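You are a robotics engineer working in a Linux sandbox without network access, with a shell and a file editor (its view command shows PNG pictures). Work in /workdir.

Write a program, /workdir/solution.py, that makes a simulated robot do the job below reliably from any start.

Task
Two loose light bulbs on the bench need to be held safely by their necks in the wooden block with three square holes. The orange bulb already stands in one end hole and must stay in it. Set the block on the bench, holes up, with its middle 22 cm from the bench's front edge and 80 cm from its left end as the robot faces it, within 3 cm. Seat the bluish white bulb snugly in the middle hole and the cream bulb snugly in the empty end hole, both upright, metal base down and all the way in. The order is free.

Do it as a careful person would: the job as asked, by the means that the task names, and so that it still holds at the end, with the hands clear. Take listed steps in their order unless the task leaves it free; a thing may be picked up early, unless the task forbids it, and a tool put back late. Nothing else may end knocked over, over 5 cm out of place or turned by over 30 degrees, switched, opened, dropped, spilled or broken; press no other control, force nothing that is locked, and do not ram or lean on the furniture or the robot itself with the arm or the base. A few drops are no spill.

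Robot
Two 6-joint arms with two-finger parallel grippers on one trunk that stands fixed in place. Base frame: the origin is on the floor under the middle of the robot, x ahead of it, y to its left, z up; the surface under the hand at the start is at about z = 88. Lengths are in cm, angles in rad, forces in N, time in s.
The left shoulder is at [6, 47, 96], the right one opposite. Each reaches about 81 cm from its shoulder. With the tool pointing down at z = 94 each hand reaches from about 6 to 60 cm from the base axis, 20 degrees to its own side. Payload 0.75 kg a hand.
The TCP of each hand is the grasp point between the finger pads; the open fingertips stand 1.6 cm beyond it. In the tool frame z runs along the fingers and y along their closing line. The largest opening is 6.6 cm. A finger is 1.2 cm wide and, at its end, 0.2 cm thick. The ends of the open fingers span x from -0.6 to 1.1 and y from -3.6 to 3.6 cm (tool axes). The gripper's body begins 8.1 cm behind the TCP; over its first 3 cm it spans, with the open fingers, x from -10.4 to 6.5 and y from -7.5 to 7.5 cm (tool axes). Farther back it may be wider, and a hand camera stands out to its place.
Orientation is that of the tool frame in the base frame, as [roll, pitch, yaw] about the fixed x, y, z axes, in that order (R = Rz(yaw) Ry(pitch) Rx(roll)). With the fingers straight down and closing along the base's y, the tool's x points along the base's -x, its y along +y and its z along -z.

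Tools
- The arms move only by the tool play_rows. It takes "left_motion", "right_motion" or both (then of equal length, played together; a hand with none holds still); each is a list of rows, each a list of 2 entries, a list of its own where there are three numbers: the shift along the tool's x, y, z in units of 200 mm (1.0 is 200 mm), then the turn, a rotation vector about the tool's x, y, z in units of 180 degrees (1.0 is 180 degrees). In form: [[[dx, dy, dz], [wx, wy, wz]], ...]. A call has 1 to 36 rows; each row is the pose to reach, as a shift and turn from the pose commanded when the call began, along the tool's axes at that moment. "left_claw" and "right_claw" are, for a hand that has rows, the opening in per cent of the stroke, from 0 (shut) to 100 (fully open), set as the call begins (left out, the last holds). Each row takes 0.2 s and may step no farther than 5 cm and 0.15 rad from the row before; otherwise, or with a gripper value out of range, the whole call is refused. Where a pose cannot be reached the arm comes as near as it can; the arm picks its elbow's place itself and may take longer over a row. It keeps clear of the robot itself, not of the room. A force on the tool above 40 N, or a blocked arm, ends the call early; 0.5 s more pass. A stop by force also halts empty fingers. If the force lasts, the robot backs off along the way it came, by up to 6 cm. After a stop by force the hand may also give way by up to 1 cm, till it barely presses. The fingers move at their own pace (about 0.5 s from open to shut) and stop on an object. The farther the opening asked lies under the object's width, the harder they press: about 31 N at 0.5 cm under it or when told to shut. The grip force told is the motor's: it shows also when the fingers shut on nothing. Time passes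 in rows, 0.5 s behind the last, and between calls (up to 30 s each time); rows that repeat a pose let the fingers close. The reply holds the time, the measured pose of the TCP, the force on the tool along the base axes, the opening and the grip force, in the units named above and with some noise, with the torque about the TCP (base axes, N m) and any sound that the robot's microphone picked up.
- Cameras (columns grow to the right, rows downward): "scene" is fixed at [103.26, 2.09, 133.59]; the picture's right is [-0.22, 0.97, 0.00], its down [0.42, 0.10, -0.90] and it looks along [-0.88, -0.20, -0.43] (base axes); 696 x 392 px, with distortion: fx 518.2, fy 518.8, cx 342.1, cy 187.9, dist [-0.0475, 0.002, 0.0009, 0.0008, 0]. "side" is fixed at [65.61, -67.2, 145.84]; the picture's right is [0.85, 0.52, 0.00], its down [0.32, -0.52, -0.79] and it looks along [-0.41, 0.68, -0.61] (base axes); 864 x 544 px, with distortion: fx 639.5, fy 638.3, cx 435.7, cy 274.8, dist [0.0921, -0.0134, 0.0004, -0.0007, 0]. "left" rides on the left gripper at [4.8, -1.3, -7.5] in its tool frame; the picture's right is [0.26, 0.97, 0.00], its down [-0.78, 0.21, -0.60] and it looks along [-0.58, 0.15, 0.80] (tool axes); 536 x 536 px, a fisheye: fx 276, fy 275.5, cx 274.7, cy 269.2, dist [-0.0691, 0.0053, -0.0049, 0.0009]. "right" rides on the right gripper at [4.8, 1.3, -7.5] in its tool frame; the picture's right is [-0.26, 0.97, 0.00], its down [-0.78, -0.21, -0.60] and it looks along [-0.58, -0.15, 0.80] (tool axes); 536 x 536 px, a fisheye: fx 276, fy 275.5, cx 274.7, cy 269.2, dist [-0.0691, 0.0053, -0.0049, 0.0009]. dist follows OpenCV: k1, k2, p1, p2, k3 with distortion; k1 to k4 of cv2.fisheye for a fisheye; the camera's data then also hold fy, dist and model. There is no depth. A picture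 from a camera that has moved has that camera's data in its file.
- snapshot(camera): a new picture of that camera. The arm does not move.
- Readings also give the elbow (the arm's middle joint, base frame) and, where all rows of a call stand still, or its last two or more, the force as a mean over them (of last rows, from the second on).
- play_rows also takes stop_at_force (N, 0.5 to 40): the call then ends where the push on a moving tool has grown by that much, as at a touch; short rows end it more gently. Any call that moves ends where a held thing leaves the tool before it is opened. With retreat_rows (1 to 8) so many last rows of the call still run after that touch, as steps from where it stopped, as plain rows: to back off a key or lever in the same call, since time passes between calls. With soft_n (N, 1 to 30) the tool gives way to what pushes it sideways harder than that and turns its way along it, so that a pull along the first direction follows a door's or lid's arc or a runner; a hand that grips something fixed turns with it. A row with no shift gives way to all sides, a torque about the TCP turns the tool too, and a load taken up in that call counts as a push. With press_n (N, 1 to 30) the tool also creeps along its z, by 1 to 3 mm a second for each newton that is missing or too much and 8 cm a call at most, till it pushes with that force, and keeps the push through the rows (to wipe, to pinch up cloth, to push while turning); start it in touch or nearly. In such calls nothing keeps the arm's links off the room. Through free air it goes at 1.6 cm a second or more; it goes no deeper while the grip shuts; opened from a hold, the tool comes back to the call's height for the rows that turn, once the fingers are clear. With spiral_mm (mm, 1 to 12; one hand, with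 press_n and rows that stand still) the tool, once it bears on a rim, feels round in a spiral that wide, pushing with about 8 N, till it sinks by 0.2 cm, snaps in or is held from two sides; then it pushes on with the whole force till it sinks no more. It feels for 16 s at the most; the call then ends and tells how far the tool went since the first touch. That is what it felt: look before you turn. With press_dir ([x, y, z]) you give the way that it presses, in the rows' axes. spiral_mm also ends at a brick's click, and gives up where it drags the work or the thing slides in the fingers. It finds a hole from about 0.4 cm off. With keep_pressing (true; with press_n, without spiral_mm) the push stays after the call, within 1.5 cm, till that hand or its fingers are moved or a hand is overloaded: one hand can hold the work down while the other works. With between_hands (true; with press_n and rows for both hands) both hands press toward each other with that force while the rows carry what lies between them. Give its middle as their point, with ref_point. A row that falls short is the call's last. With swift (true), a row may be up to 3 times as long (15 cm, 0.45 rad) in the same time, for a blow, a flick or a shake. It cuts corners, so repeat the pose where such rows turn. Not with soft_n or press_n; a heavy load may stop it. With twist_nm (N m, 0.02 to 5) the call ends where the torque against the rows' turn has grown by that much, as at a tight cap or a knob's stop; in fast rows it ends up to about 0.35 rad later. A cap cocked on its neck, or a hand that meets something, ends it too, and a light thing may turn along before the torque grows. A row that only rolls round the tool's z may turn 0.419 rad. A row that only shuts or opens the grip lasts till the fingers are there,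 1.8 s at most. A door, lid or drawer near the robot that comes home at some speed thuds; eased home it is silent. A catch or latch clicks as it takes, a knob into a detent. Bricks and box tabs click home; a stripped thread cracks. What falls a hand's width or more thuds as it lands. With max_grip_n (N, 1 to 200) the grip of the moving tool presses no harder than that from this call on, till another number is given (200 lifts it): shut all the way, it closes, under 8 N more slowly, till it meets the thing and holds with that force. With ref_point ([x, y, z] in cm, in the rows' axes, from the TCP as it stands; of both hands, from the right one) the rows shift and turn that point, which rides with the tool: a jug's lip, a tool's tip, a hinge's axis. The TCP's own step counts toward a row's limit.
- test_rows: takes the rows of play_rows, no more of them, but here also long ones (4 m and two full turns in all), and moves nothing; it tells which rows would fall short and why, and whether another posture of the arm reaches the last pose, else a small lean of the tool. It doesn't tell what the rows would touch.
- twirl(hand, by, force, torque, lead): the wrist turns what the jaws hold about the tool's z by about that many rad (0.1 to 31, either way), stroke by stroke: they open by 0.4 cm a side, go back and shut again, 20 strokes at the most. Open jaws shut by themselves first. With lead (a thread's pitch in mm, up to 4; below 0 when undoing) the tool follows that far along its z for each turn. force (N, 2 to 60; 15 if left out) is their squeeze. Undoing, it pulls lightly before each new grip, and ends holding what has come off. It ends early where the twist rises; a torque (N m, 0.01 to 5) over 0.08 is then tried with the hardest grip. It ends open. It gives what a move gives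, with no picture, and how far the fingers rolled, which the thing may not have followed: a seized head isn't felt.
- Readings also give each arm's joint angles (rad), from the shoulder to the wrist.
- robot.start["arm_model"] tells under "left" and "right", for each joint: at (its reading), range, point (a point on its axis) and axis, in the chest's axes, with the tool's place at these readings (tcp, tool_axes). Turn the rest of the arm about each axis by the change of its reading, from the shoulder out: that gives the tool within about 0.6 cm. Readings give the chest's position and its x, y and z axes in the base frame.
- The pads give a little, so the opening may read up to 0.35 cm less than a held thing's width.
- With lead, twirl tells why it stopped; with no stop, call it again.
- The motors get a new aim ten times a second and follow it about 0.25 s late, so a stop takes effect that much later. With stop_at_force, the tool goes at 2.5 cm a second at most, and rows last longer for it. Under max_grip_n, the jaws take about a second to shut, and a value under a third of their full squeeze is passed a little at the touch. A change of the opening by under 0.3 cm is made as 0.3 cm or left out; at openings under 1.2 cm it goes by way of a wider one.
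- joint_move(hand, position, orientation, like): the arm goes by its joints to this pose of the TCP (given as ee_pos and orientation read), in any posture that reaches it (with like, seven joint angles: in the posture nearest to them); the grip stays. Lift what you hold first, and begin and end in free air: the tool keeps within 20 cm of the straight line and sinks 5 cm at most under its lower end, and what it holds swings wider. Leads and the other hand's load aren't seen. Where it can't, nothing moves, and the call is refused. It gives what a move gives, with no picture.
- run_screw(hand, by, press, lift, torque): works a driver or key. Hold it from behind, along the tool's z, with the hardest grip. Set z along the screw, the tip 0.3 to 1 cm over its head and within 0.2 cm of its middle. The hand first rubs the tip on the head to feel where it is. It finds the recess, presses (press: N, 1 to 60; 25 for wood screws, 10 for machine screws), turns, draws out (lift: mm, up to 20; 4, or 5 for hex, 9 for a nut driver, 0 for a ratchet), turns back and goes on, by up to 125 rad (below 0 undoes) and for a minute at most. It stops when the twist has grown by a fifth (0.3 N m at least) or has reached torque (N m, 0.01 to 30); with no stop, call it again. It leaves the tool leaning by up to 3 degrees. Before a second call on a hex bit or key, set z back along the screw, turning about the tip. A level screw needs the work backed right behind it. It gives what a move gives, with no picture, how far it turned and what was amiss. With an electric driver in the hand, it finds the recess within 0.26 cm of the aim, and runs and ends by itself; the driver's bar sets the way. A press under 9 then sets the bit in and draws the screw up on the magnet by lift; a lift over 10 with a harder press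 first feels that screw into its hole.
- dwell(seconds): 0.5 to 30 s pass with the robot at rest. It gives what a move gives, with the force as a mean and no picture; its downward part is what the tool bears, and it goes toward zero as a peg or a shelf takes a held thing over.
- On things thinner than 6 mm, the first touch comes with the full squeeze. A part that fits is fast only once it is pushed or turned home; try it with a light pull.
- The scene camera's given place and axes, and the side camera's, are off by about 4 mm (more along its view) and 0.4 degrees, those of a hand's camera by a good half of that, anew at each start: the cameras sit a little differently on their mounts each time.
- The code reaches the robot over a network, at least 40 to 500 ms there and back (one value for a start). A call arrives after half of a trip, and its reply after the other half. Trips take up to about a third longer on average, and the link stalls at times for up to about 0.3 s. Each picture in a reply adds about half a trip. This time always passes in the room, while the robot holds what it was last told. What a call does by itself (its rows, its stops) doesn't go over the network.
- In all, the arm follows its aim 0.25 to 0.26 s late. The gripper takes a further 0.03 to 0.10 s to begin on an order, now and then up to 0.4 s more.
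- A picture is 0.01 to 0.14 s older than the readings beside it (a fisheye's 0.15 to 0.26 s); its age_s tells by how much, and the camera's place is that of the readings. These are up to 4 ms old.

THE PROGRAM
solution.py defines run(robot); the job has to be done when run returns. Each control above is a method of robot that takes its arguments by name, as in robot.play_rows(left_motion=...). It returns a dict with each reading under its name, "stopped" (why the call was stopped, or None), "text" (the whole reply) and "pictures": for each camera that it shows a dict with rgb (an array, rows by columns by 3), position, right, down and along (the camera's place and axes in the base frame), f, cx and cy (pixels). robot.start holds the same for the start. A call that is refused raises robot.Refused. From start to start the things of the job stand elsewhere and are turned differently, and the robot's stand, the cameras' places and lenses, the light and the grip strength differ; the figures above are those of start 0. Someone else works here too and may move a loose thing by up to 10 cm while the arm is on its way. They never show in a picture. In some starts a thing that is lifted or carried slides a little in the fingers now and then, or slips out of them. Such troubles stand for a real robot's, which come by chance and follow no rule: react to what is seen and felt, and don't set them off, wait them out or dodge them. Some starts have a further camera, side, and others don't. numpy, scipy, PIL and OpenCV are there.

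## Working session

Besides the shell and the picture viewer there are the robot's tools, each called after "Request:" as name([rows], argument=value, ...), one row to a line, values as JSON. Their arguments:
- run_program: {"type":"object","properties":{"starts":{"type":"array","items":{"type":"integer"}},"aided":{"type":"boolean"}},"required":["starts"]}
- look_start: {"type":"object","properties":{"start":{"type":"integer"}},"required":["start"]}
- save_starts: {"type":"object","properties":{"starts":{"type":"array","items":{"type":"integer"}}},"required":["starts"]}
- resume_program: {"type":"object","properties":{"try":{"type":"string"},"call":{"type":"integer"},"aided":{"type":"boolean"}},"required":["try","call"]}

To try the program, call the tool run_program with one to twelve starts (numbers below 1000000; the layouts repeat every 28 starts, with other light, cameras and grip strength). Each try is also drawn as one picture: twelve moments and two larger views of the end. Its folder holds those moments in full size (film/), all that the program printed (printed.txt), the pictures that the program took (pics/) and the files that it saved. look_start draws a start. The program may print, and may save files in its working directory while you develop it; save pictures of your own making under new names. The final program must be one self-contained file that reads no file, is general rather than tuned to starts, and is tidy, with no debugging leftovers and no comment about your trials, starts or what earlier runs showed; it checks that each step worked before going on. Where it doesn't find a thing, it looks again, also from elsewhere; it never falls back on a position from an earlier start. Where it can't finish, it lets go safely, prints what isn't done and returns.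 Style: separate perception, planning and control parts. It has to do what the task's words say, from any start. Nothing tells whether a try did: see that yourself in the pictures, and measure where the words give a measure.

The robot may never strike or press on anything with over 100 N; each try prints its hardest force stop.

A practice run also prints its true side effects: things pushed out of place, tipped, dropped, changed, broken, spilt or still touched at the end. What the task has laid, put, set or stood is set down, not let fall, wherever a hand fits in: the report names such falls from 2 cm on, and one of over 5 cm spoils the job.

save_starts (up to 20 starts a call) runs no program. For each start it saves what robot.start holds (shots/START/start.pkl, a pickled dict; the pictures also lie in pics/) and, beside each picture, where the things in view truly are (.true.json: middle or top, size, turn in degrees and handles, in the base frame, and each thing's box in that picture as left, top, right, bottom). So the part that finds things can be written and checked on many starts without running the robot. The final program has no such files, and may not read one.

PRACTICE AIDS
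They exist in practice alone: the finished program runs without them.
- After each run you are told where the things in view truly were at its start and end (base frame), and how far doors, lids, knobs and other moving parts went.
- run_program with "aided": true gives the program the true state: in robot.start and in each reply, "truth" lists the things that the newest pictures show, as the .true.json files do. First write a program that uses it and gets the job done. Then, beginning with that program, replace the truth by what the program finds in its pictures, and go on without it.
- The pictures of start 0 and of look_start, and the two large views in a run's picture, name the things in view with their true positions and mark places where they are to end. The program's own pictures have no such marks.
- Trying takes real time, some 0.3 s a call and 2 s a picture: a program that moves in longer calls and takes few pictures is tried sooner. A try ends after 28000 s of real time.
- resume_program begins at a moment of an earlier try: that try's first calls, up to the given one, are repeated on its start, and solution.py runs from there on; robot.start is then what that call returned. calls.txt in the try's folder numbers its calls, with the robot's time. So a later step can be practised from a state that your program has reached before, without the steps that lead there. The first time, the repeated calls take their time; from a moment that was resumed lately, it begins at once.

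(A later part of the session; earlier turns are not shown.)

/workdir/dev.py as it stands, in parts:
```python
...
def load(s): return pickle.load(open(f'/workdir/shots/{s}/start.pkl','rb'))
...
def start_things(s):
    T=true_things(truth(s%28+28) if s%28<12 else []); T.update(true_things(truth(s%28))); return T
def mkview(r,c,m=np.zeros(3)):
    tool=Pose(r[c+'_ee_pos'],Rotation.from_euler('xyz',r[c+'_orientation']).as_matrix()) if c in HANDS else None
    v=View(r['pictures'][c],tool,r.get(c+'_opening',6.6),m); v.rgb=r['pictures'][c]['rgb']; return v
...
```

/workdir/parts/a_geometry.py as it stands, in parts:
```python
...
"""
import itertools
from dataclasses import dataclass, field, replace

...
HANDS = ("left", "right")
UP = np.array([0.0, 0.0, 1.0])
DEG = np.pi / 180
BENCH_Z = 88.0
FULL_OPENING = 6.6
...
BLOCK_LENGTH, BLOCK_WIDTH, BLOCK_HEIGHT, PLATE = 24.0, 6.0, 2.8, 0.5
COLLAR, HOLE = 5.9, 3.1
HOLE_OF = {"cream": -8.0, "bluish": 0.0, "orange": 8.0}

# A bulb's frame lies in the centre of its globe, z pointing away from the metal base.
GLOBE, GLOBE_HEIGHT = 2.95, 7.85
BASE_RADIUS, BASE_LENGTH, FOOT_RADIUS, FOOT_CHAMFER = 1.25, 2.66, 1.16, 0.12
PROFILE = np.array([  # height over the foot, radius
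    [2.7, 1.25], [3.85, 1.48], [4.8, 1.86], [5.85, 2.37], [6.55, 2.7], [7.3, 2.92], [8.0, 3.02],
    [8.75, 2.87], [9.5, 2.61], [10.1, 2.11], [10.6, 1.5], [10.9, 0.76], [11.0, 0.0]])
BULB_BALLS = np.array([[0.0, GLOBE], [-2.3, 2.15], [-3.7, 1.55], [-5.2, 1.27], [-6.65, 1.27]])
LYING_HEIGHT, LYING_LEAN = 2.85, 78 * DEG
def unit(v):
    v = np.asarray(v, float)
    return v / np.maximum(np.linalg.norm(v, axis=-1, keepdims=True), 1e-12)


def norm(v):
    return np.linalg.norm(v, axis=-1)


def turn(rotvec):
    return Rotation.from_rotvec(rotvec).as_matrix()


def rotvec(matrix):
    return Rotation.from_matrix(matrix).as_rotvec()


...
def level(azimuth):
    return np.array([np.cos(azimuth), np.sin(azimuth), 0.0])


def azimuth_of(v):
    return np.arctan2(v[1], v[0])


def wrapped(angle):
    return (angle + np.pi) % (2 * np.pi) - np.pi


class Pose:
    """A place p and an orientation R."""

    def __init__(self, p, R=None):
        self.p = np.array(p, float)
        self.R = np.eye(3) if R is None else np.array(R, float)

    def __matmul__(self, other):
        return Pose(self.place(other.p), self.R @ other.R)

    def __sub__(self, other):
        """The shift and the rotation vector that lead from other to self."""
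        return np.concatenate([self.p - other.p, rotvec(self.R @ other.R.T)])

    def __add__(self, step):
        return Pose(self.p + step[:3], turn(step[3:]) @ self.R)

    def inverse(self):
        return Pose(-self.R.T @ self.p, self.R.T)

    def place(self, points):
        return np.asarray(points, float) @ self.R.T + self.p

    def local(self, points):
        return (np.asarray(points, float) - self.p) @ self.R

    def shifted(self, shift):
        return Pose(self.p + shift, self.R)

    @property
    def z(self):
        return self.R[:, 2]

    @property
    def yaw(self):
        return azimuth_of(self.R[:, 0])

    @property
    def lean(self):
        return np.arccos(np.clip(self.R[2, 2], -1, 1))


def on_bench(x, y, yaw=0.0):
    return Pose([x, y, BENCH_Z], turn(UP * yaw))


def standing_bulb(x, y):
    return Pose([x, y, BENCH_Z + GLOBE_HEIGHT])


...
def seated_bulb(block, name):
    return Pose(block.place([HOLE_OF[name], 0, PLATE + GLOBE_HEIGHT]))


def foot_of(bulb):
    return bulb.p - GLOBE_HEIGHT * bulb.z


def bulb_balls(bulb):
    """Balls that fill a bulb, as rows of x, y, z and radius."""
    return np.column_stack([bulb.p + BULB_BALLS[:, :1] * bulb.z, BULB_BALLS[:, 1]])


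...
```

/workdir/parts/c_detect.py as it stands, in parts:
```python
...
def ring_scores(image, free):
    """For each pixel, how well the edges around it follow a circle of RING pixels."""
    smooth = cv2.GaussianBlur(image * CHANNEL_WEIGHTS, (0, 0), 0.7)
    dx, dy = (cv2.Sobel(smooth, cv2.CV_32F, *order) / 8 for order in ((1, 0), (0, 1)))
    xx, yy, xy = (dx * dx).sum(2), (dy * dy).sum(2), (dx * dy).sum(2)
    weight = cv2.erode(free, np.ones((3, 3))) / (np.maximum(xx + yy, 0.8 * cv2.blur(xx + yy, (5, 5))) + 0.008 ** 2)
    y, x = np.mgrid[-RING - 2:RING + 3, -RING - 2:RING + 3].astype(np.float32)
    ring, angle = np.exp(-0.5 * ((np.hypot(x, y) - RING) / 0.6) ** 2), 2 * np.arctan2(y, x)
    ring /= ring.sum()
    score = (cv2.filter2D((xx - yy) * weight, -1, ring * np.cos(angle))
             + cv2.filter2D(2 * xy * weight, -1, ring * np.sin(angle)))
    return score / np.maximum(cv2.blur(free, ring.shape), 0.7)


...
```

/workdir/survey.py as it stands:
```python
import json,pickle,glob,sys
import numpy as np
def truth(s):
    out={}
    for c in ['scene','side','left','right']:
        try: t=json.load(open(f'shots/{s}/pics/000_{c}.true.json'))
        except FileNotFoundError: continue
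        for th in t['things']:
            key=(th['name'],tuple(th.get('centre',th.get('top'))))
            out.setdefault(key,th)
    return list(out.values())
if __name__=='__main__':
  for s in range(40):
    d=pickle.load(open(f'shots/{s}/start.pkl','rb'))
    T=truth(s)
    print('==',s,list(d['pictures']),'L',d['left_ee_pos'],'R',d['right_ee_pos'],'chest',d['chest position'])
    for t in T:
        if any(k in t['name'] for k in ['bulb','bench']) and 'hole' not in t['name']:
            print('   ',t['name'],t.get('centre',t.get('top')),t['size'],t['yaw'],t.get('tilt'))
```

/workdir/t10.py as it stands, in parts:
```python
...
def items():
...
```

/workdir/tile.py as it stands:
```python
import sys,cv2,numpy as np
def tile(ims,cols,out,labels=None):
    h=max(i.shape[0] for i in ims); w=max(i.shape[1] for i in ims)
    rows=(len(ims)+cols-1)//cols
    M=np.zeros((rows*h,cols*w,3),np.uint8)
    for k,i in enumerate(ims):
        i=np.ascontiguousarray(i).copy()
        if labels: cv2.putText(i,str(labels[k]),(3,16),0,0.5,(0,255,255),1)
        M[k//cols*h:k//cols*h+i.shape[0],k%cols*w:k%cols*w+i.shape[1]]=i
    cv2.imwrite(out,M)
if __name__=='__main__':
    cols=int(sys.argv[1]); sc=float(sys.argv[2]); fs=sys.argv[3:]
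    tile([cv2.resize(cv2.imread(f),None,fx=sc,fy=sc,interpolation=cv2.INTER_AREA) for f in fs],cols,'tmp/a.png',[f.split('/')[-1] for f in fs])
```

```bash
cd /workdir && python3 - <<'E'
s=open('parts/c_detect.py').read()
s=s.replace("    ring /= ring.sum()\n","    ring = ring * (ring > 0.01) / ring.sum()\n")
open('parts/c_detect.py','w').write(s)
s=open('parts/a_geometry.py').read()
old=s[s.index("class Pose:"):s.index("def on_bench")]
new='''class Pose:
    """A place p and an orientation R, or a whole array of them."""

    def __init__(self, p, R=np.eye(3)):
        shape = np.broadcast_shapes(np.shape(p)[:-1], np.shape(R)[:-2])
        self.p = np.broadcast_to(np.asarray(p, float), shape + (3,)).copy()
        self.R = np.broadcast_to(np.asarray(R, float), shape + (3, 3)).copy()

    def __getitem__(self, index):
        return Pose(self.p[index], self.R[index])

    def __matmul__(self, other):
        return Pose(self.p + (self.R @ other.p[..., None])[..., 0], self.R @ other.R)

    def __sub__(self, other):
        """The shift and the rotation vector that lead from other to self."""
        return np.concatenate([self.p - other.p, rotvec(self.R @ other.R.T)])

    def __add__(self, step):
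        return Pose(self.p + step[..., :3], turn(step[..., 3:]) @ self.R)

    def inverse(self):
        return Pose(-self.R.T @ self.p, self.R.T)

    def place(self, points):
        """Points of this frame in the outer one; an array of poses gives an array of results."""
        return np.asarray(points, float) @ self.R.swapaxes(-1, -2) + self._origin()

    def local(self, points):
        return (np.asarray(points, float) - self._origin()) @ self.R

    def _origin(self):
        return self.p if self.p.ndim == 1 else self.p[..., None, :]

    def shifted(self, shift):
        return Pose(self.p + shift, self.R)

    def backed(self, distance):
        return self.shifted(-distance * self.z)

    @property
    def z(self):
        return self.R[..., 2]

    @property
    def yaw(self):
        return azimuth_of(self.R[:, 0])

    @property
    def lean(self):
        return np.arccos(np.clip(self.R[2, 2], -1, 1))


def stacked(poses):
    return Pose([pose.p for pose in poses], [pose.R for pose in poses])


def along_path(waypoints, shift_step, turn_step):
    """An array of poses that lead through the waypoints in steps no longer than these."""
    legs = [waypoints[0][None]]
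    for a, b in zip(waypoints, waypoints[1:]):
        step = b - a
        count = int(max(norm(step[:3]) / shift_step, norm(step[3:]) / turn_step)) + 1
        legs.append(a + np.outer(np.arange(1, count + 1) / count, step))
    return Pose(np.concatenate([leg.p for leg in legs]), np.concatenate([leg.R for leg in legs]))


'''
s=s.replace(old,new)
s=s.replace('''def bulb_balls(bulb):
    """Balls that fill a bulb, as rows of x, y, z and radius."""
    return np.column_stack([bulb.p + BULB_BALLS[:, :1] * bulb.z, BULB_BALLS[:, 1]])
''','''def is_seated(things, name):
    """Whether the bulb stands upright on the floor of its hole."""
    x, y, z = things["block"].local(foot_of(things[name])) - [HOLE_OF[name], 0, PLATE]
    return max(abs(x), abs(y)) < 0.9 and abs(z) < 0.8 and things[name].lean < 12 * DEG


def with_block_at(things, block):
    """The things after the block has gone to this pose and taken the bulbs in its holes along."""
    motion = block @ things["block"].inverse()
    return {name: motion @ pose if name == "block" or is_seated(things, name) else pose
            for name, pose in things.items()}


def without(things, *names):
    return {name: pose for name, pose in things.items() if name not in names}


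def placed_balls(pose, balls):
    """Balls, as rows of x, y, z and radius, taken from the pose's frame to the outer one."""
    centres = pose.place(balls[:, :3])
    return np.concatenate([centres, np.broadcast_to(balls[:, 3:], centres.shape[:-1] + (1,))], -1)


def bulb_balls(bulb):
    return placed_balls(bulb, BULB_BALLS)


def balls_of(things):
    """Balls that fill all these things."""
    return np.concatenate([np.zeros((0, 4))] + [
        placed_balls(pose, BLOCK_BALLS if name == "block" else BULB_BALLS) for name, pose in things.items()])
''')
s=s.replace("BULB_BALLS = np.array([[0.0, GLOBE], [-2.3, 2.15], [-3.7, 1.55], [-5.2, 1.27], [-6.65, 1.27]])",
"BULB_BALLS = np.array([[0, 0, z, radius] for z, radius in (\n    (0, GLOBE), (-2.3, 2.15), (-3.7, 1.55), (-5.2, BASE_RADIUS), (-6.65, BASE_RADIUS))])")
s=s.replace('''HOLE_OF = {"cream": -8.0, "bluish": 0.0, "orange": 8.0}
''','''HOLE_OF = {"cream": -8.0, "bluish": 0.0, "orange": 8.0}
BLOCK_BALLS = np.array([[x + a, b, 1.6, 1.3] for x in HOLE_OF.values()
                        for a in (-1.8, 0, 1.8) for b in (-1.8, 0, 1.8) if a or b])
''')
s=s.replace("import itertools\nfrom dataclasses import dataclass, field, replace","import heapq\nimport itertools\nfrom dataclasses import dataclass\nfrom functools import cache, partial")
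open('parts/a_geometry.py','w').write(s)
E
cat > parts/e_plan.py <<'E'


# ======================================================================================
# Planning: what an arm reaches and what a hand touches
# ======================================================================================

EASY_REACH, WORKING_REACH, FULL_REACH = 49.0, 56.5, 59.5
WRIST_PITCH_RANGE, FOREARM_ROLL_LIMIT, WRIST_ROLL_LIMIT = (0.3, 2.1), 2.1, 2.95
TOOL_IN_WRIST = np.array([[0, 0, 1], [0, 1, 0], [-1, 0, 0]])
HAND_BODY = np.array([  # rail, camera, bracket and wrist: low and high corner, one side of y
    [[-3.2, 0, -10.5], [3.2, 7.7, -7.5]], [[3.0, 0, -9.5], [6.5, 2.6, -6.8]],
    [[-10.8, 0, -15.0], [-3.0, 2.8, -7.5]], [[-3.5, 0, -23.0], [3.5, 4.0, -10.5]]])
LEAST_GAP, LEAST_HEIGHT = 0.4, 0.3


class Arm:
    """An arm's kinematics. A posture is the wrist's azimuth, radius and height from the shoulder,
    and the angles of the three wrist joints."""

    def __init__(self, model, chest):
        points = np.array(model["point"], float)
        self.shoulder = chest.place(points[1])
        self.upper_arm, self.forearm = norm(points[3] - points[1]), norm(points[5] - points[3])
        self.hand = norm(model["tcp"] - points[5])

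    def _forearm_axes(self, azimuth, radius, height):
        span = np.hypot(radius, height)
        bend = np.arccos(np.clip((self.forearm ** 2 + span ** 2 - self.upper_arm ** 2) / (2 * self.forearm * span), -1, 1))
        return Rotation.from_euler("ZY", np.column_stack([azimuth, bend - np.arctan2(height, radius)])).as_matrix()

    def postures(self, tools):
        x, y, height = (tools.backed(self.hand).p - self.shoulder).reshape(-1, 3).T
        wrist = np.arctan2(y, x), np.hypot(x, y), height
        m = self._forearm_axes(*wrist).swapaxes(1, 2) @ tools.R.reshape(-1, 3, 3) @ TOOL_IN_WRIST.T
        angles = np.arctan2(m[:, 1, 0], -m[:, 2, 0]), np.arccos(np.clip(m[:, 0, 0], -1, 1)), np.arctan2(m[:, 0, 1], m[:, 0, 2])
        return np.column_stack(wrist + angles).reshape(tools.p.shape[:-1] + (6,))

    def tools(self, postures):
        azimuth, radius, height = postures[:, :3].T
        wrist = self.shoulder + np.column_stack([radius * np.cos(azimuth), radius * np.sin(azimuth), height])
        joints = Rotation.from_euler("XYX", postures[:, 3:]).as_matrix()
        return Pose(wrist, self._forearm_axes(azimuth, radius, height) @ joints @ TOOL_IN_WRIST).backed(-self.hand)

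    def strain(self, tools, reach=WORKING_REACH):
        """0 for an easy pose, more for a stretched or twisted arm, infinite beyond its limits."""
        _, radius, height, forearm_roll, pitch, wrist_roll = np.moveaxis(self.postures(tools), -1, 0)
        span = np.hypot(radius, height)
        possible = ((span < reach) & (radius > 13) & (WRIST_PITCH_RANGE[0] < pitch) & (pitch < WRIST_PITCH_RANGE[1])
                    & (np.abs(forearm_roll) < FOREARM_ROLL_LIMIT) & (np.abs(wrist_roll) < WRIST_ROLL_LIMIT))
        return np.where(possible, (np.maximum(span - EASY_REACH, 0) / 7) ** 2 + 0.1 * forearm_roll ** 2
                        + 0.03 * wrist_roll ** 2 + 2 * np.maximum(0.6 - pitch, 0), np.inf)

    def can_follow(self, tools):
        """Whether the arm can go along these close poses without a joint flipping over."""
        postures = self.postures(tools)
        reach = max(FULL_REACH, norm(postures[0, 1:3]) + 0.3)
        smooth = np.all(np.abs(np.diff(postures[:, 3:], axis=0)) < 0.7)
        return smooth and np.all(np.isfinite(self.strain(tools, reach))[3:])


def pointing(azimuth, tilt):
    """The tool's orientation with level jaws, the fingers tilted from straight down towards an
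    azimuth and the camera under them."""
    angles = np.stack(np.broadcast_arrays(azimuth, np.pi - tilt), -1)
    return Rotation.from_euler("ZY", angles.reshape(-1, 2)).as_matrix().reshape(angles.shape[:-1] + (3, 3))


@cache
def hand_boxes(opening):
    cuts = [1.9, 0.6, -0.8, -2.2, -3.6, -5.2, -7.5]
    slices = []
    for front, rear in zip(cuts, cuts[1:]):
        depth = min(1.6 - (front + rear) / 2, 7.0)
        slices.append([[-0.6 - 0.2 * depth, opening / 2, rear], [0.9 + 0.3 * depth, opening / 2 + 0.35 + 0.33 * depth, front]])
    return np.concatenate([slices, HAND_BODY])


def hand_height(tools, opening=FULL_OPENING):
    """How far the hand's lowest point is over the bench."""
    up = tools.R[..., 2, :].copy()
    up[..., 1] = -np.abs(up[..., 1])
    return tools.p[..., 2] - BENCH_Z + (hand_boxes(opening) * up[..., None, None, :]).min(-2).sum(-1).min(-1)


def hand_gap(tools, balls, opening=FULL_OPENING):
    """The least distance between the hand and the balls."""
    centres = tools.local(balls[:, :3])[..., None, :]
    centres[..., 1] = np.abs(centres[..., 1])
    low, high = hand_boxes(opening).swapaxes(0, 1)
    outside = np.maximum(np.maximum(low - centres, centres - high), 0)
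    return (np.sqrt(np.einsum("...i,...i", outside, outside).min(-1)) - balls[:, 3]).min(-1, initial=np.inf)


def ball_gap(moving, balls):
    """The least distance between each set of moving balls and the other balls."""
    distances = norm(moving[..., None, :3] - balls[:, :3]) - moving[..., 3:] - balls[:, 3]
    return distances.min((-1, -2), initial=np.inf)


def tightness(gap, least, ample):
    """0 for an ample gap, up to 1.5 for the least one, infinite below it."""
    return np.where(gap < least, np.inf, 1.5 * np.maximum((ample - gap) / (ample - least), 0) ** 2)


def awkwardness(arm, sweeps, balls):
    """The cost of each row of tool poses: how strained the arm is and how near the hand comes to things."""
    cost = arm.strain(sweeps).max(-1)
    cost[hand_height(sweeps).min(-1) < LEAST_HEIGHT] = np.inf
    possible = np.isfinite(cost)
    cost[possible] += tightness(hand_gap(sweeps[possible], balls).min(-1), LEAST_GAP, 2.0)
    return cost


# ======================================================================================
# Planning: routes
# ======================================================================================

CLEAR_HEIGHT = PLATE + PROFILE[-1, 0] + 2.5


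def route_gap(tools, things, in_hand):
    """How near the hand, and the bulb in it, come to the things and the bench at each pose."""
    balls = balls_of(things)
    gap = np.minimum(hand_gap(tools, balls), hand_height(tools) + 1.5)
    if in_hand is not None:
        bulb = bulb_balls(tools @ in_hand)
        gap = np.min([gap, ball_gap(bulb, balls) + 0.7, (bulb[..., 2] - bulb[..., 3]).min(-1) - BENCH_Z + 1.5], 0)
    return gap


def route_choices(arm, start, end, in_hand):
    """Ways between two poses: a bulb is carried as low as it can be, an empty hand over everything."""
    def at_least(pose, height):
        lowest = hand_height(pose) if in_hand is None else (pose @ in_hand).p[2] - GLOBE_HEIGHT - BENCH_Z
        return pose.shifted(UP * max(height - lowest, 0))

    if in_hand is None and norm(end.p - start.p) < 8:
        yield [start, end]
    low = [] if in_hand is None else [1.2, BLOCK_HEIGHT + 1.2]
    for height in low + [CLEAR_HEIGHT + extra for extra in (0, 4, 8, 13)]:
        a, b = at_least(start, height), at_least(end, height)
        if in_hand is not None and height < BLOCK_HEIGHT:
            b = end.shifted(UP * (a.p[2] - end.p[2]))
            for step in (-7 * level(azimuth_of(end.z)), 7 * unit(a.p - b.p)):
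                if norm(a.p - b.p) > 12:
                    yield [start, a, b.shifted(step), at_least(end, height).shifted(step), end]
        b = at_least(end, height)
        yield [start, a, b, end]
        swing = arm.tools(np.linspace(arm.postures(a), arm.postures(b), 9))
        yield [start, a, *(swing[k] for k in range(1, 8)), b, end]
        if height in low:
            for distance, azimuth in itertools.product((6, 12), np.arange(0, 360, 45) * DEG):
                yield [start, a, (a + (b - a) / 2).shifted(distance * level(azimuth)), b, end]


def plan_route(arm, start, end, things, in_hand=None):
    """The waypoints of the first way that keeps well clear of the things, else of the clearest."""
    wanted = min(2.2, route_gap(stacked([start, end]), things, in_hand).min() - 0.15)
    best_gap, best = min(wanted - 0.3, LEAST_GAP), None
    for waypoints in route_choices(arm, start, end, in_hand):
        tools = along_path(waypoints, 1.5, 0.12)
        gap = route_gap(tools, things, in_hand).min() if arm.can_follow(tools) else -np.inf
        if gap >= wanted:
            return waypoints
        if gap > best_gap:
            best_gap, best = gap, waypoints
    return best


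def look_pose(arm, point, distance, tilt):
    """A pose high over all things from which the hand's camera sees a point; None if there is none."""
    heading = azimuth_of(point - arm.shoulder)
    tilts = tilt + np.array([0, 10, -10, 20, 30]) * DEG
    tools = Pose(point, pointing(heading, tilts)).backed(distance)
    tools = tools.shifted(np.outer(np.maximum(CLEAR_HEIGHT - hand_height(tools), 0), UP))
    cost = arm.strain(tools) + np.abs(tilts - tilt)
    return tools[np.argmin(cost)] if np.isfinite(cost.min()) else None


# ======================================================================================
# Planning: the steps of the job
# ======================================================================================

GOAL_FROM_FRONT, GOAL_FROM_LEFT, GOAL_TOLERANCE = 22.0, 80.0, 1.3
GLOBE_IN_TOOL = np.array([0.2, 0.0, -0.2])
BULB_TILTS = np.array([45, 35, 55, 62]) * DEG
BLOCK_TILTS = np.array([35, 44, 51]) * DEG
HEADINGS = Pose(np.zeros(3), turn(np.outer(np.arange(0, 360, 6) * DEG, UP)))
BACK_OFF = 7.0
SEAT_COST, STAND_COST, DRAG_COST = 2.0, 3.2, 2.0


@dataclass
class Grip:
    """A hand's hold on a thing, with the thing's pose in the tool's frame."""
    hand: str
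    name: str
    in_hand: Pose


@dataclass
class Step:
    """Take a thing with the tool at one pose and bring it by way of a path to the last pose in it."""
    cost: float
    hand: str
    name: str
    take: Pose
    path: list


def goal_of(front, corner):
    """The block's place, with x pointing away from the bench's front edge."""
    leftward = unit(corner.p - front.p)
    inward = np.cross(leftward, UP)
    return on_bench(*(corner.p + GOAL_FROM_FRONT * inward - GOAL_FROM_LEFT * leftward)[:2], azimuth_of(inward))


def undone(things, goal):
    """The names of the things that are not yet where they belong."""
    return ([name for name in HOLE_OF if not is_seated(things, name)]
            + ["block"] * int(norm(things["block"].p - goal.p) > GOAL_TOLERANCE))


def bulb_in_hand(tilt):
    return Pose(GLOBE_IN_TOOL, pointing(0, tilt).T)


def easiest_hold(arm, bulb, in_hand, others):
    """The cost and the tool's pose of the best way round a bulb's axis to take or leave it."""
    tools = bulb @ HEADINGS @ in_hand.inverse()
    sweeps = stacked([tools, tools.backed(BACK_OFF / 2), tools.backed(BACK_OFF), tools.backed(BACK_OFF).shifted(4 * UP),
                      tools.shifted(3.5 * UP)])
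    sweeps = Pose(sweeps.p.swapaxes(0, 1), sweeps.R.swapaxes(0, 1))
    cost = awkwardness(arm, sweeps, balls_of(others)) + 4 * np.abs(tools.R[:, 2, 1])
    return cost.min(), tools[np.argmin(cost)]


def block_holds():
    """The tool's poses in the block's frame that grip a collar from outside."""
    return stacked([Pose([x, 0, BLOCK_HEIGHT] - 1.2 * level(azimuth), pointing(azimuth, tilt))
                    for x in HOLE_OF.values() for azimuth in np.arange(4) * np.pi / 2 for tilt in BLOCK_TILTS])


class Planner:
    """Searches for the cheapest series of steps that seats the bulbs and brings the block to the goal.
    Where reach or room is short, it takes the block or a bulb to some other place first."""

    def __init__(self, arms, goal):
        self.arms, self.goal = arms, goal
        self.holds = block_holds()

    def plan(self, things, grip=None):
        order = itertools.count()
        queue, visited = [(0, next(order), 0, things, [], None)], set()
        while queue and len(visited) < 150:
            _, _, cost, things, steps, make_step = heapq.heappop(queue)
            key = tuple(np.round([[*pose.p, pose.R[0, 0] * 10] for pose in things.values()]).ravel())
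            held = grip if not steps and make_step is None else None
            if key in visited:
                continue
            if make_step is not None:
                step = make_step()
                choices = [(step.cost, things, steps + [step], None)] if step else []
            elif held or undone(things, self.goal):
                visited.add(key if not held else ())
                choices = [(least, after, steps, make) for least, after, make in self._choices(things, held)]
            else:
                return steps
            for extra, after, so_far, make in choices:
                estimate = cost + extra + 1.25 * SEAT_COST * len(undone(after, self.goal))
                heapq.heappush(queue, (estimate, next(order), cost + extra * (make is None), after, so_far, make))
        return None

    def _choices(self, things, grip):
        """Each next step's least cost, the things after it, and a function that works it out."""
        for name in [grip.name] if grip else [name for name in HOLE_OF if not is_seated(things, name)]:
            grips = cache(partial(self._grips, things, name, grip))
            places = [(SEAT_COST, seated_bulb(things["block"], name))]
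            places += [(STAND_COST, place) for place in self._spare_places(without(things, name))]
            for cost, place in places:
                yield cost, {**things, name: place}, partial(self._carry, things, name, grips, place, cost)
        if not grip:
            for block in self._block_places(things["block"]):
                yield DRAG_COST, with_block_at(things, block), partial(self._drag, things, block)

    def _spare_places(self, others):
        for x, y in itertools.product((-12, -6, 0), range(-36, 30, 8)):
            place = standing_bulb(self.goal.p[0] + x, y)
            if ball_gap(bulb_balls(place), balls_of(others)) > 3:
                yield place

    def _block_places(self, block):
        lengthwise = self.goal.yaw + np.pi / 2 * np.sign(wrapped(block.yaw - self.goal.yaw))
        places = [(*self.goal.p[:2], lengthwise + twist * DEG) for twist in (0, -15, 15)]
        places += [(self.goal.p[0] + x, y, lengthwise + twist * DEG)
                   for x, y, twist in itertools.product((-10, -4), range(-15, 20, 8), (0, -20))]
        return [on_bench(*place) for place in places if norm(place[:2] - block.p[:2]) > GOAL_TOLERANCE]

    def _grips(self, things, name, grip):
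        """The ways to take a bulb, each as its cost, the grip and the tool's pose."""
        if grip:
            return [(0, grip, None)]
        ways = []
        for (hand, arm), tilt in itertools.product(self.arms.items(), BULB_TILTS):
            cost, tool = easiest_hold(arm, things[name], bulb_in_hand(tilt), without(things, name))
            if np.isfinite(cost):
                ways.append((cost + 0.6 * abs(tilt - BULB_TILTS[0]), Grip(hand, name, bulb_in_hand(tilt)), tool))
        return ways

    def _carry(self, things, name, grips, place, base_cost):
        steps = []
        for take_cost, grip, take in grips():
            cost, leave = easiest_hold(self.arms[grip.hand], place, grip.in_hand, without(things, name))
            cost += base_cost + take_cost + 0.005 * norm(place.p - things[name].p)
            steps.append(Step(cost, grip.hand, name, take, [leave @ grip.in_hand]))
        return min((step for step in steps if np.isfinite(step.cost)), key=lambda step: step.cost, default=None)

    def _block_paths(self, start, end):
        """Paths that first draw the block out from the other things at the back of the bench."""
        clear_x = self.goal.p[0] + 3
        for x in sorted({min(start.p[0], clear_x), end.p[0], self.goal.p[0] - 8}, reverse=True):
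            drawn = start.shifted([x - start.p[0], 0, 0])
            yield [start, drawn, end]
            if abs(x - end.p[0]) > 2:
                yield [start, drawn, end.shifted([x - end.p[0], 0, 0]), end]

    def _drag(self, things, end):
        start = things["block"]
        riders = {name: start.inverse() @ pose for name, pose in things.items() if name == "block" or is_seated(things, name)}
        loose = balls_of(without(things, *riders))
        own = balls_of(riders)
        steps = []
        for hand, arm in self.arms.items():
            reached = np.isfinite(arm.strain(start @ self.holds) + arm.strain(end @ self.holds))
            for k in np.flatnonzero(reached):
                hold = self.holds[k]
                entry = stacked([hold.backed(BACK_OFF * share) for share in (0, 0.5, 1)])
                gripped = (own[:, 2] < BLOCK_HEIGHT) & (np.abs(own[:, 0] - hold.p[0]) < 4)
                hold_cost = 0.5 * tightness(hand_gap(entry, own[~gripped]).min(), LEAST_GAP, 2.0)
                for path in self._block_paths(start, end) if np.isfinite(hold_cost) else ():
                    blocks = along_path(path, 3.0, 0.15)
                    parts = (start @ entry, blocks @ hold, end @ entry)
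                    sweep = Pose(np.concatenate([part.p for part in parts]), np.concatenate([part.R for part in parts]))
                    cost = (DRAG_COST + hold_cost + awkwardness(arm, sweep[None], loose)[0]
                            + tightness(ball_gap(placed_balls(blocks, own), loose).min(), 1.0, 3.0)
                            + 0.015 * norm(np.diff(blocks.p, axis=0)).sum() + 0.5 * abs(wrapped(end.yaw - start.yaw)))
                    steps.append(Step(cost, hand, "block", start @ hold, path[1:]))
        return min((step for step in steps if np.isfinite(step.cost)), key=lambda step: step.cost, default=None)
E
cat > t16.py <<'E'
from dev import *
def arms_of(d):
    chest=Pose(d['chest position'],np.array(d['chest axes']).T)
    return {h:Arm(d['arm_model'][h],chest) for h in HANDS}
def desc(st,arms):
    t=st.take
    o=f"{st.name}:{st.hand[0]} c{st.cost:.1f} "
    if t is not None: o+=f"az{azimuth_of(t.z)/DEG:.0f} t{np.arccos(-t.z[2])/DEG:.0f} d{norm(arms[st.hand].postures(t)[1:3]):.0f}"
    e=st.path[-1]
    return o+f" ->({e.p[0]:.0f},{e.p[1]:.0f}) y{e.yaw/DEG:.0f}"
if __name__=='__main__':
  d=load(0); A=arms_of(d)
  for h in HANDS:
    tool=mkview(d,h).tool; q=A[h].postures(tool); print(h,q.round(2),d[h+'_joint angles'],(A[h].tools(q[None])[0]-tool).round(3))
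  for s in range(*map(int,sys.argv[1].split(':'))):
    T=start_things(s); c=T.pop('corner'); goal=goal_of(c.shifted([0,-70,0]),c)
    t=time.time(); P=Planner(A,goal).plan(T)
    print(s,f'{time.time()-t:.1f}s',' | '.join(desc(p,A) for p in P) if P else None,flush=True)
E
export OMP_NUM_THREADS=1; (python3 t16.py 0:14 > tmp/o1 2>&1 &  python3 t16.py 14:28 > tmp/o2 2>&1; wait); cat tmp/o1; tail -n +3 tmp/o2
```

```text
left [-1.11 52.12 30.92 -0.    2.12 -1.11] [1.11, 0.819, 0.0, 0.239, 0.003, 2.096, 1.108] [ 0.  0. -0.  0.  0. -0.]
right [ 0.67 34.67 33.55 -0.    1.69  0.67] [0.668, -0.037, 0.0, 1.496, 0.0, 1.691, 0.667] [ 0.  0.  0.  0. -0. -0.]
0 1.3s bluish:r c2.3 az54 t35 d49 ->(52,-17) y54 | cream:r c2.3 az54 t35 d31 ->(52,-25) y54 | block:r c2.5 az90 t51 d47 ->(47,-5) y90
1 1.9s block:r c2.4 az90 t35 d46 ->(47,5) y75 | bluish:l c3.6 az42 t55 d46 ->(47,5) y-6 | cream:r c2.4 az12 t45 d28 ->(45,-3) y72
2 1.6s bluish:r c2.8 az78 t55 d52 ->(58,-14) y60 | cream:r c2.4 az54 t45 d33 ->(58,-22) y60 | block:r c2.8 az90 t51 d53 ->(52,0) y90
3 1.5s block:r c2.6 az90 t35 d47 ->(47,5) y75 | bluish:l c3.7 az-138 t55 d44 ->(47,5) y-6 | cream:r c2.3 az18 t45 d30 ->(45,-3) y72
4 2.7s bluish:r c3.4 az48 t55 d55 ->(43,-7) y102 | cream:r c2.2 az72 t35 d37 ->(43,-15) y60 | block:l c2.6 az-90 t51 d48 ->(47,15) y90
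5 2.0s block:r c2.5 az90 t35 d46 ->(47,-5) y75 | bluish:r c3.3 az42 t55 d54 ->(47,-5) y84 | cream:r c2.3 az12 t35 d29 ->(45,-13) y54
6 25.4s bluish:l c3.4 az-36 t35 d47 ->(40,4) y-54 | bluish:r c2.5 az72 t45 d50 ->(56,-26) y72 | cream:r c2.3 az48 t35 d37 ->(56,-34) y54 | block:r c2.8 az90 t51 d51 ->(52,-5) y90
7 1.2s bluish:r c3.0 az36 t55 d52 ->(60,-23) y60 | cream:r c2.4 az54 t45 d34 ->(60,-31) y60 | block:r c3.6 az90 t51 d55 ->(52,5) y90
8 1.4s bluish:r c2.3 az24 t45 d48 ->(51,-15) y66 | cream:r c2.3 az-6 t35 d39 ->(51,-23) y54 | block:r c2.4 az90 t51 d46 ->(52,-5) y90
9 1.6s block:r c2.3 az90 t35 d39 ->(47,-5) y90 | bluish:r c2.3 az90 t45 d49 ->(47,-5) y72 | cream:r c2.3 az60 t35 d25 ->(47,-13) y54
10 4.7s block:r c3.3 az90 t35 d50 ->(52,0) y75 | bluish:l c4.5 az-108 t62 d48 ->(52,0) y-6 | cream:r c2.3 az60 t45 d32 ->(50,-8) y66
11 20.8s cream:r c2.3 az6 t45 d43 ->(60,-19) y48 | block:r c2.9 az-0 t35 d51 ->(47,1) y90 | bluish:l c4.6 az-114 t62 d46 ->(47,1) y0 | block:l c2.5 az-90 t51 d47 ->(57,0) y105
12 3.9s bluish:r c2.9 az66 t45 d53 ->(48,0) y60 | cream:r c2.3 az18 t35 d41 ->(48,-8) y54 | block:l c2.5 az-90 t51 d48 ->(47,15) y90
13 3.8s block:r c2.9 az90 t51 d51 ->(47,-5) y90 | bluish:r c3.5 az48 t55 d55 ->(47,-5) y84 | cream:r c2.3 az12 t35 d27 ->(47,-13) y54
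14 25.8s bluish:l c3.5 az-24 t45 d50 ->(45,4) y-24 | bluish:r c2.6 az54 t45 d52 ->(57,-17) y60 | cream:r c2.3 az-12 t35 d38 ->(57,-25) y54 | block:r c2.7 az90 t51 d52 ->(57,-5) y75
15 1.2s bluish:r c2.4 az60 t35 d49 ->(44,-28) y66 | cream:r c2.3 az0 t35 d25 ->(44,-36) y60 | block:r c2.8 az90 t51 d39 ->(52,0) y90
16 0.8s bluish:r c2.5 az66 t45 d52 ->(52,-12) y60 | cream:r c2.3 az72 t35 d39 ->(52,-20) y54 | block:r c2.6 az90 t51 d48 ->(52,5) y75
17 1.5s bluish:r c2.5 az84 t45 d51 ->(53,-10) y60 | cream:r c2.3 az78 t35 d32 ->(53,-18) y54 | block:r c2.5 az90 t51 d49 ->(47,5) y90
18 1.2s bluish:r c2.6 az54 t45 d52 ->(50,-14) y66 | cream:r c2.3 az6 t35 d34 ->(50,-22) y54 | block:r c2.6 az90 t51 d46 ->(52,0) y90
19 1.3s bluish:r c2.4 az36 t45 d49 ->(46,-19) y66 | cream:r c2.3 az12 t35 d29 ->(46,-27) y54 | block:r c2.6 az90 t51 d41 ->(52,0) y90
20 16.6s bluish:l c3.4 az-24 t35 d43 ->(40,4) y-48 | bluish:r c2.4 az72 t45 d50 ->(49,-2) y60 | cream:r c2.2 az18 t35 d39 ->(49,-10) y54 | block:l c2.4 az-90 t51 d50 ->(52,10) y90
21 0.6s bluish:r c3.5 az42 t62 d54 ->(57,-7) y66 | cream:r c2.5 az18 t45 d38 ->(57,-15) y60 | block:r c3.1 az90 t51 d54 ->(52,10) y75
22 1.0s cream:r c2.3 az0 t45 d39 ->(53,-12) y60 | block:r c2.5 az90 t51 d51 ->(47,5) y90 | bluish:l c4.1 az-144 t55 d44 ->(47,5) y0
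23 31.7s bluish:l c3.4 az-54 t35 d43 ->(41,4) y-48 | bluish:r c2.4 az42 t45 d50 ->(50,-9) y66 | cream:r c2.3 az60 t35 d32 ->(50,-17) y54 | block:r c2.5 az90 t51 d46 ->(47,5) y90
24 2.0s bluish:r c2.7 az78 t55 d49 ->(59,-13) y60 | cream:r c2.5 az48 t45 d39 ->(59,-21) y54 | block:r c2.8 az-0 t44 d47 ->(57,-5) y90
25 26.3s bluish:l c3.4 az-54 t35 d42 ->(41,4) y-48 | bluish:r c2.5 az72 t45 d51 ->(53,-17) y66 | cream:r c2.3 az12 t35 d37 ->(53,-25) y54 | block:r c2.5 az90 t51 d47 ->(47,-5) y90
26 19.4s cream:r c2.4 az60 t45 d41 ->(61,-17) y18 | block:r c3.0 az-0 t44 d50 ->(42,1) y90 | bluish:l c4.3 az-102 t55 d47 ->(42,1) y0 | block:l c2.4 az-90 t51 d42 ->(52,5) y90
27 0.9s cream:r c2.2 az18 t35 d39 ->(54,-17) y30 | block:r c2.5 az90 t51 d50 ->(47,5) y90 | bluish:l c4.1 az0 t45 d41 ->(47,5) y0
```

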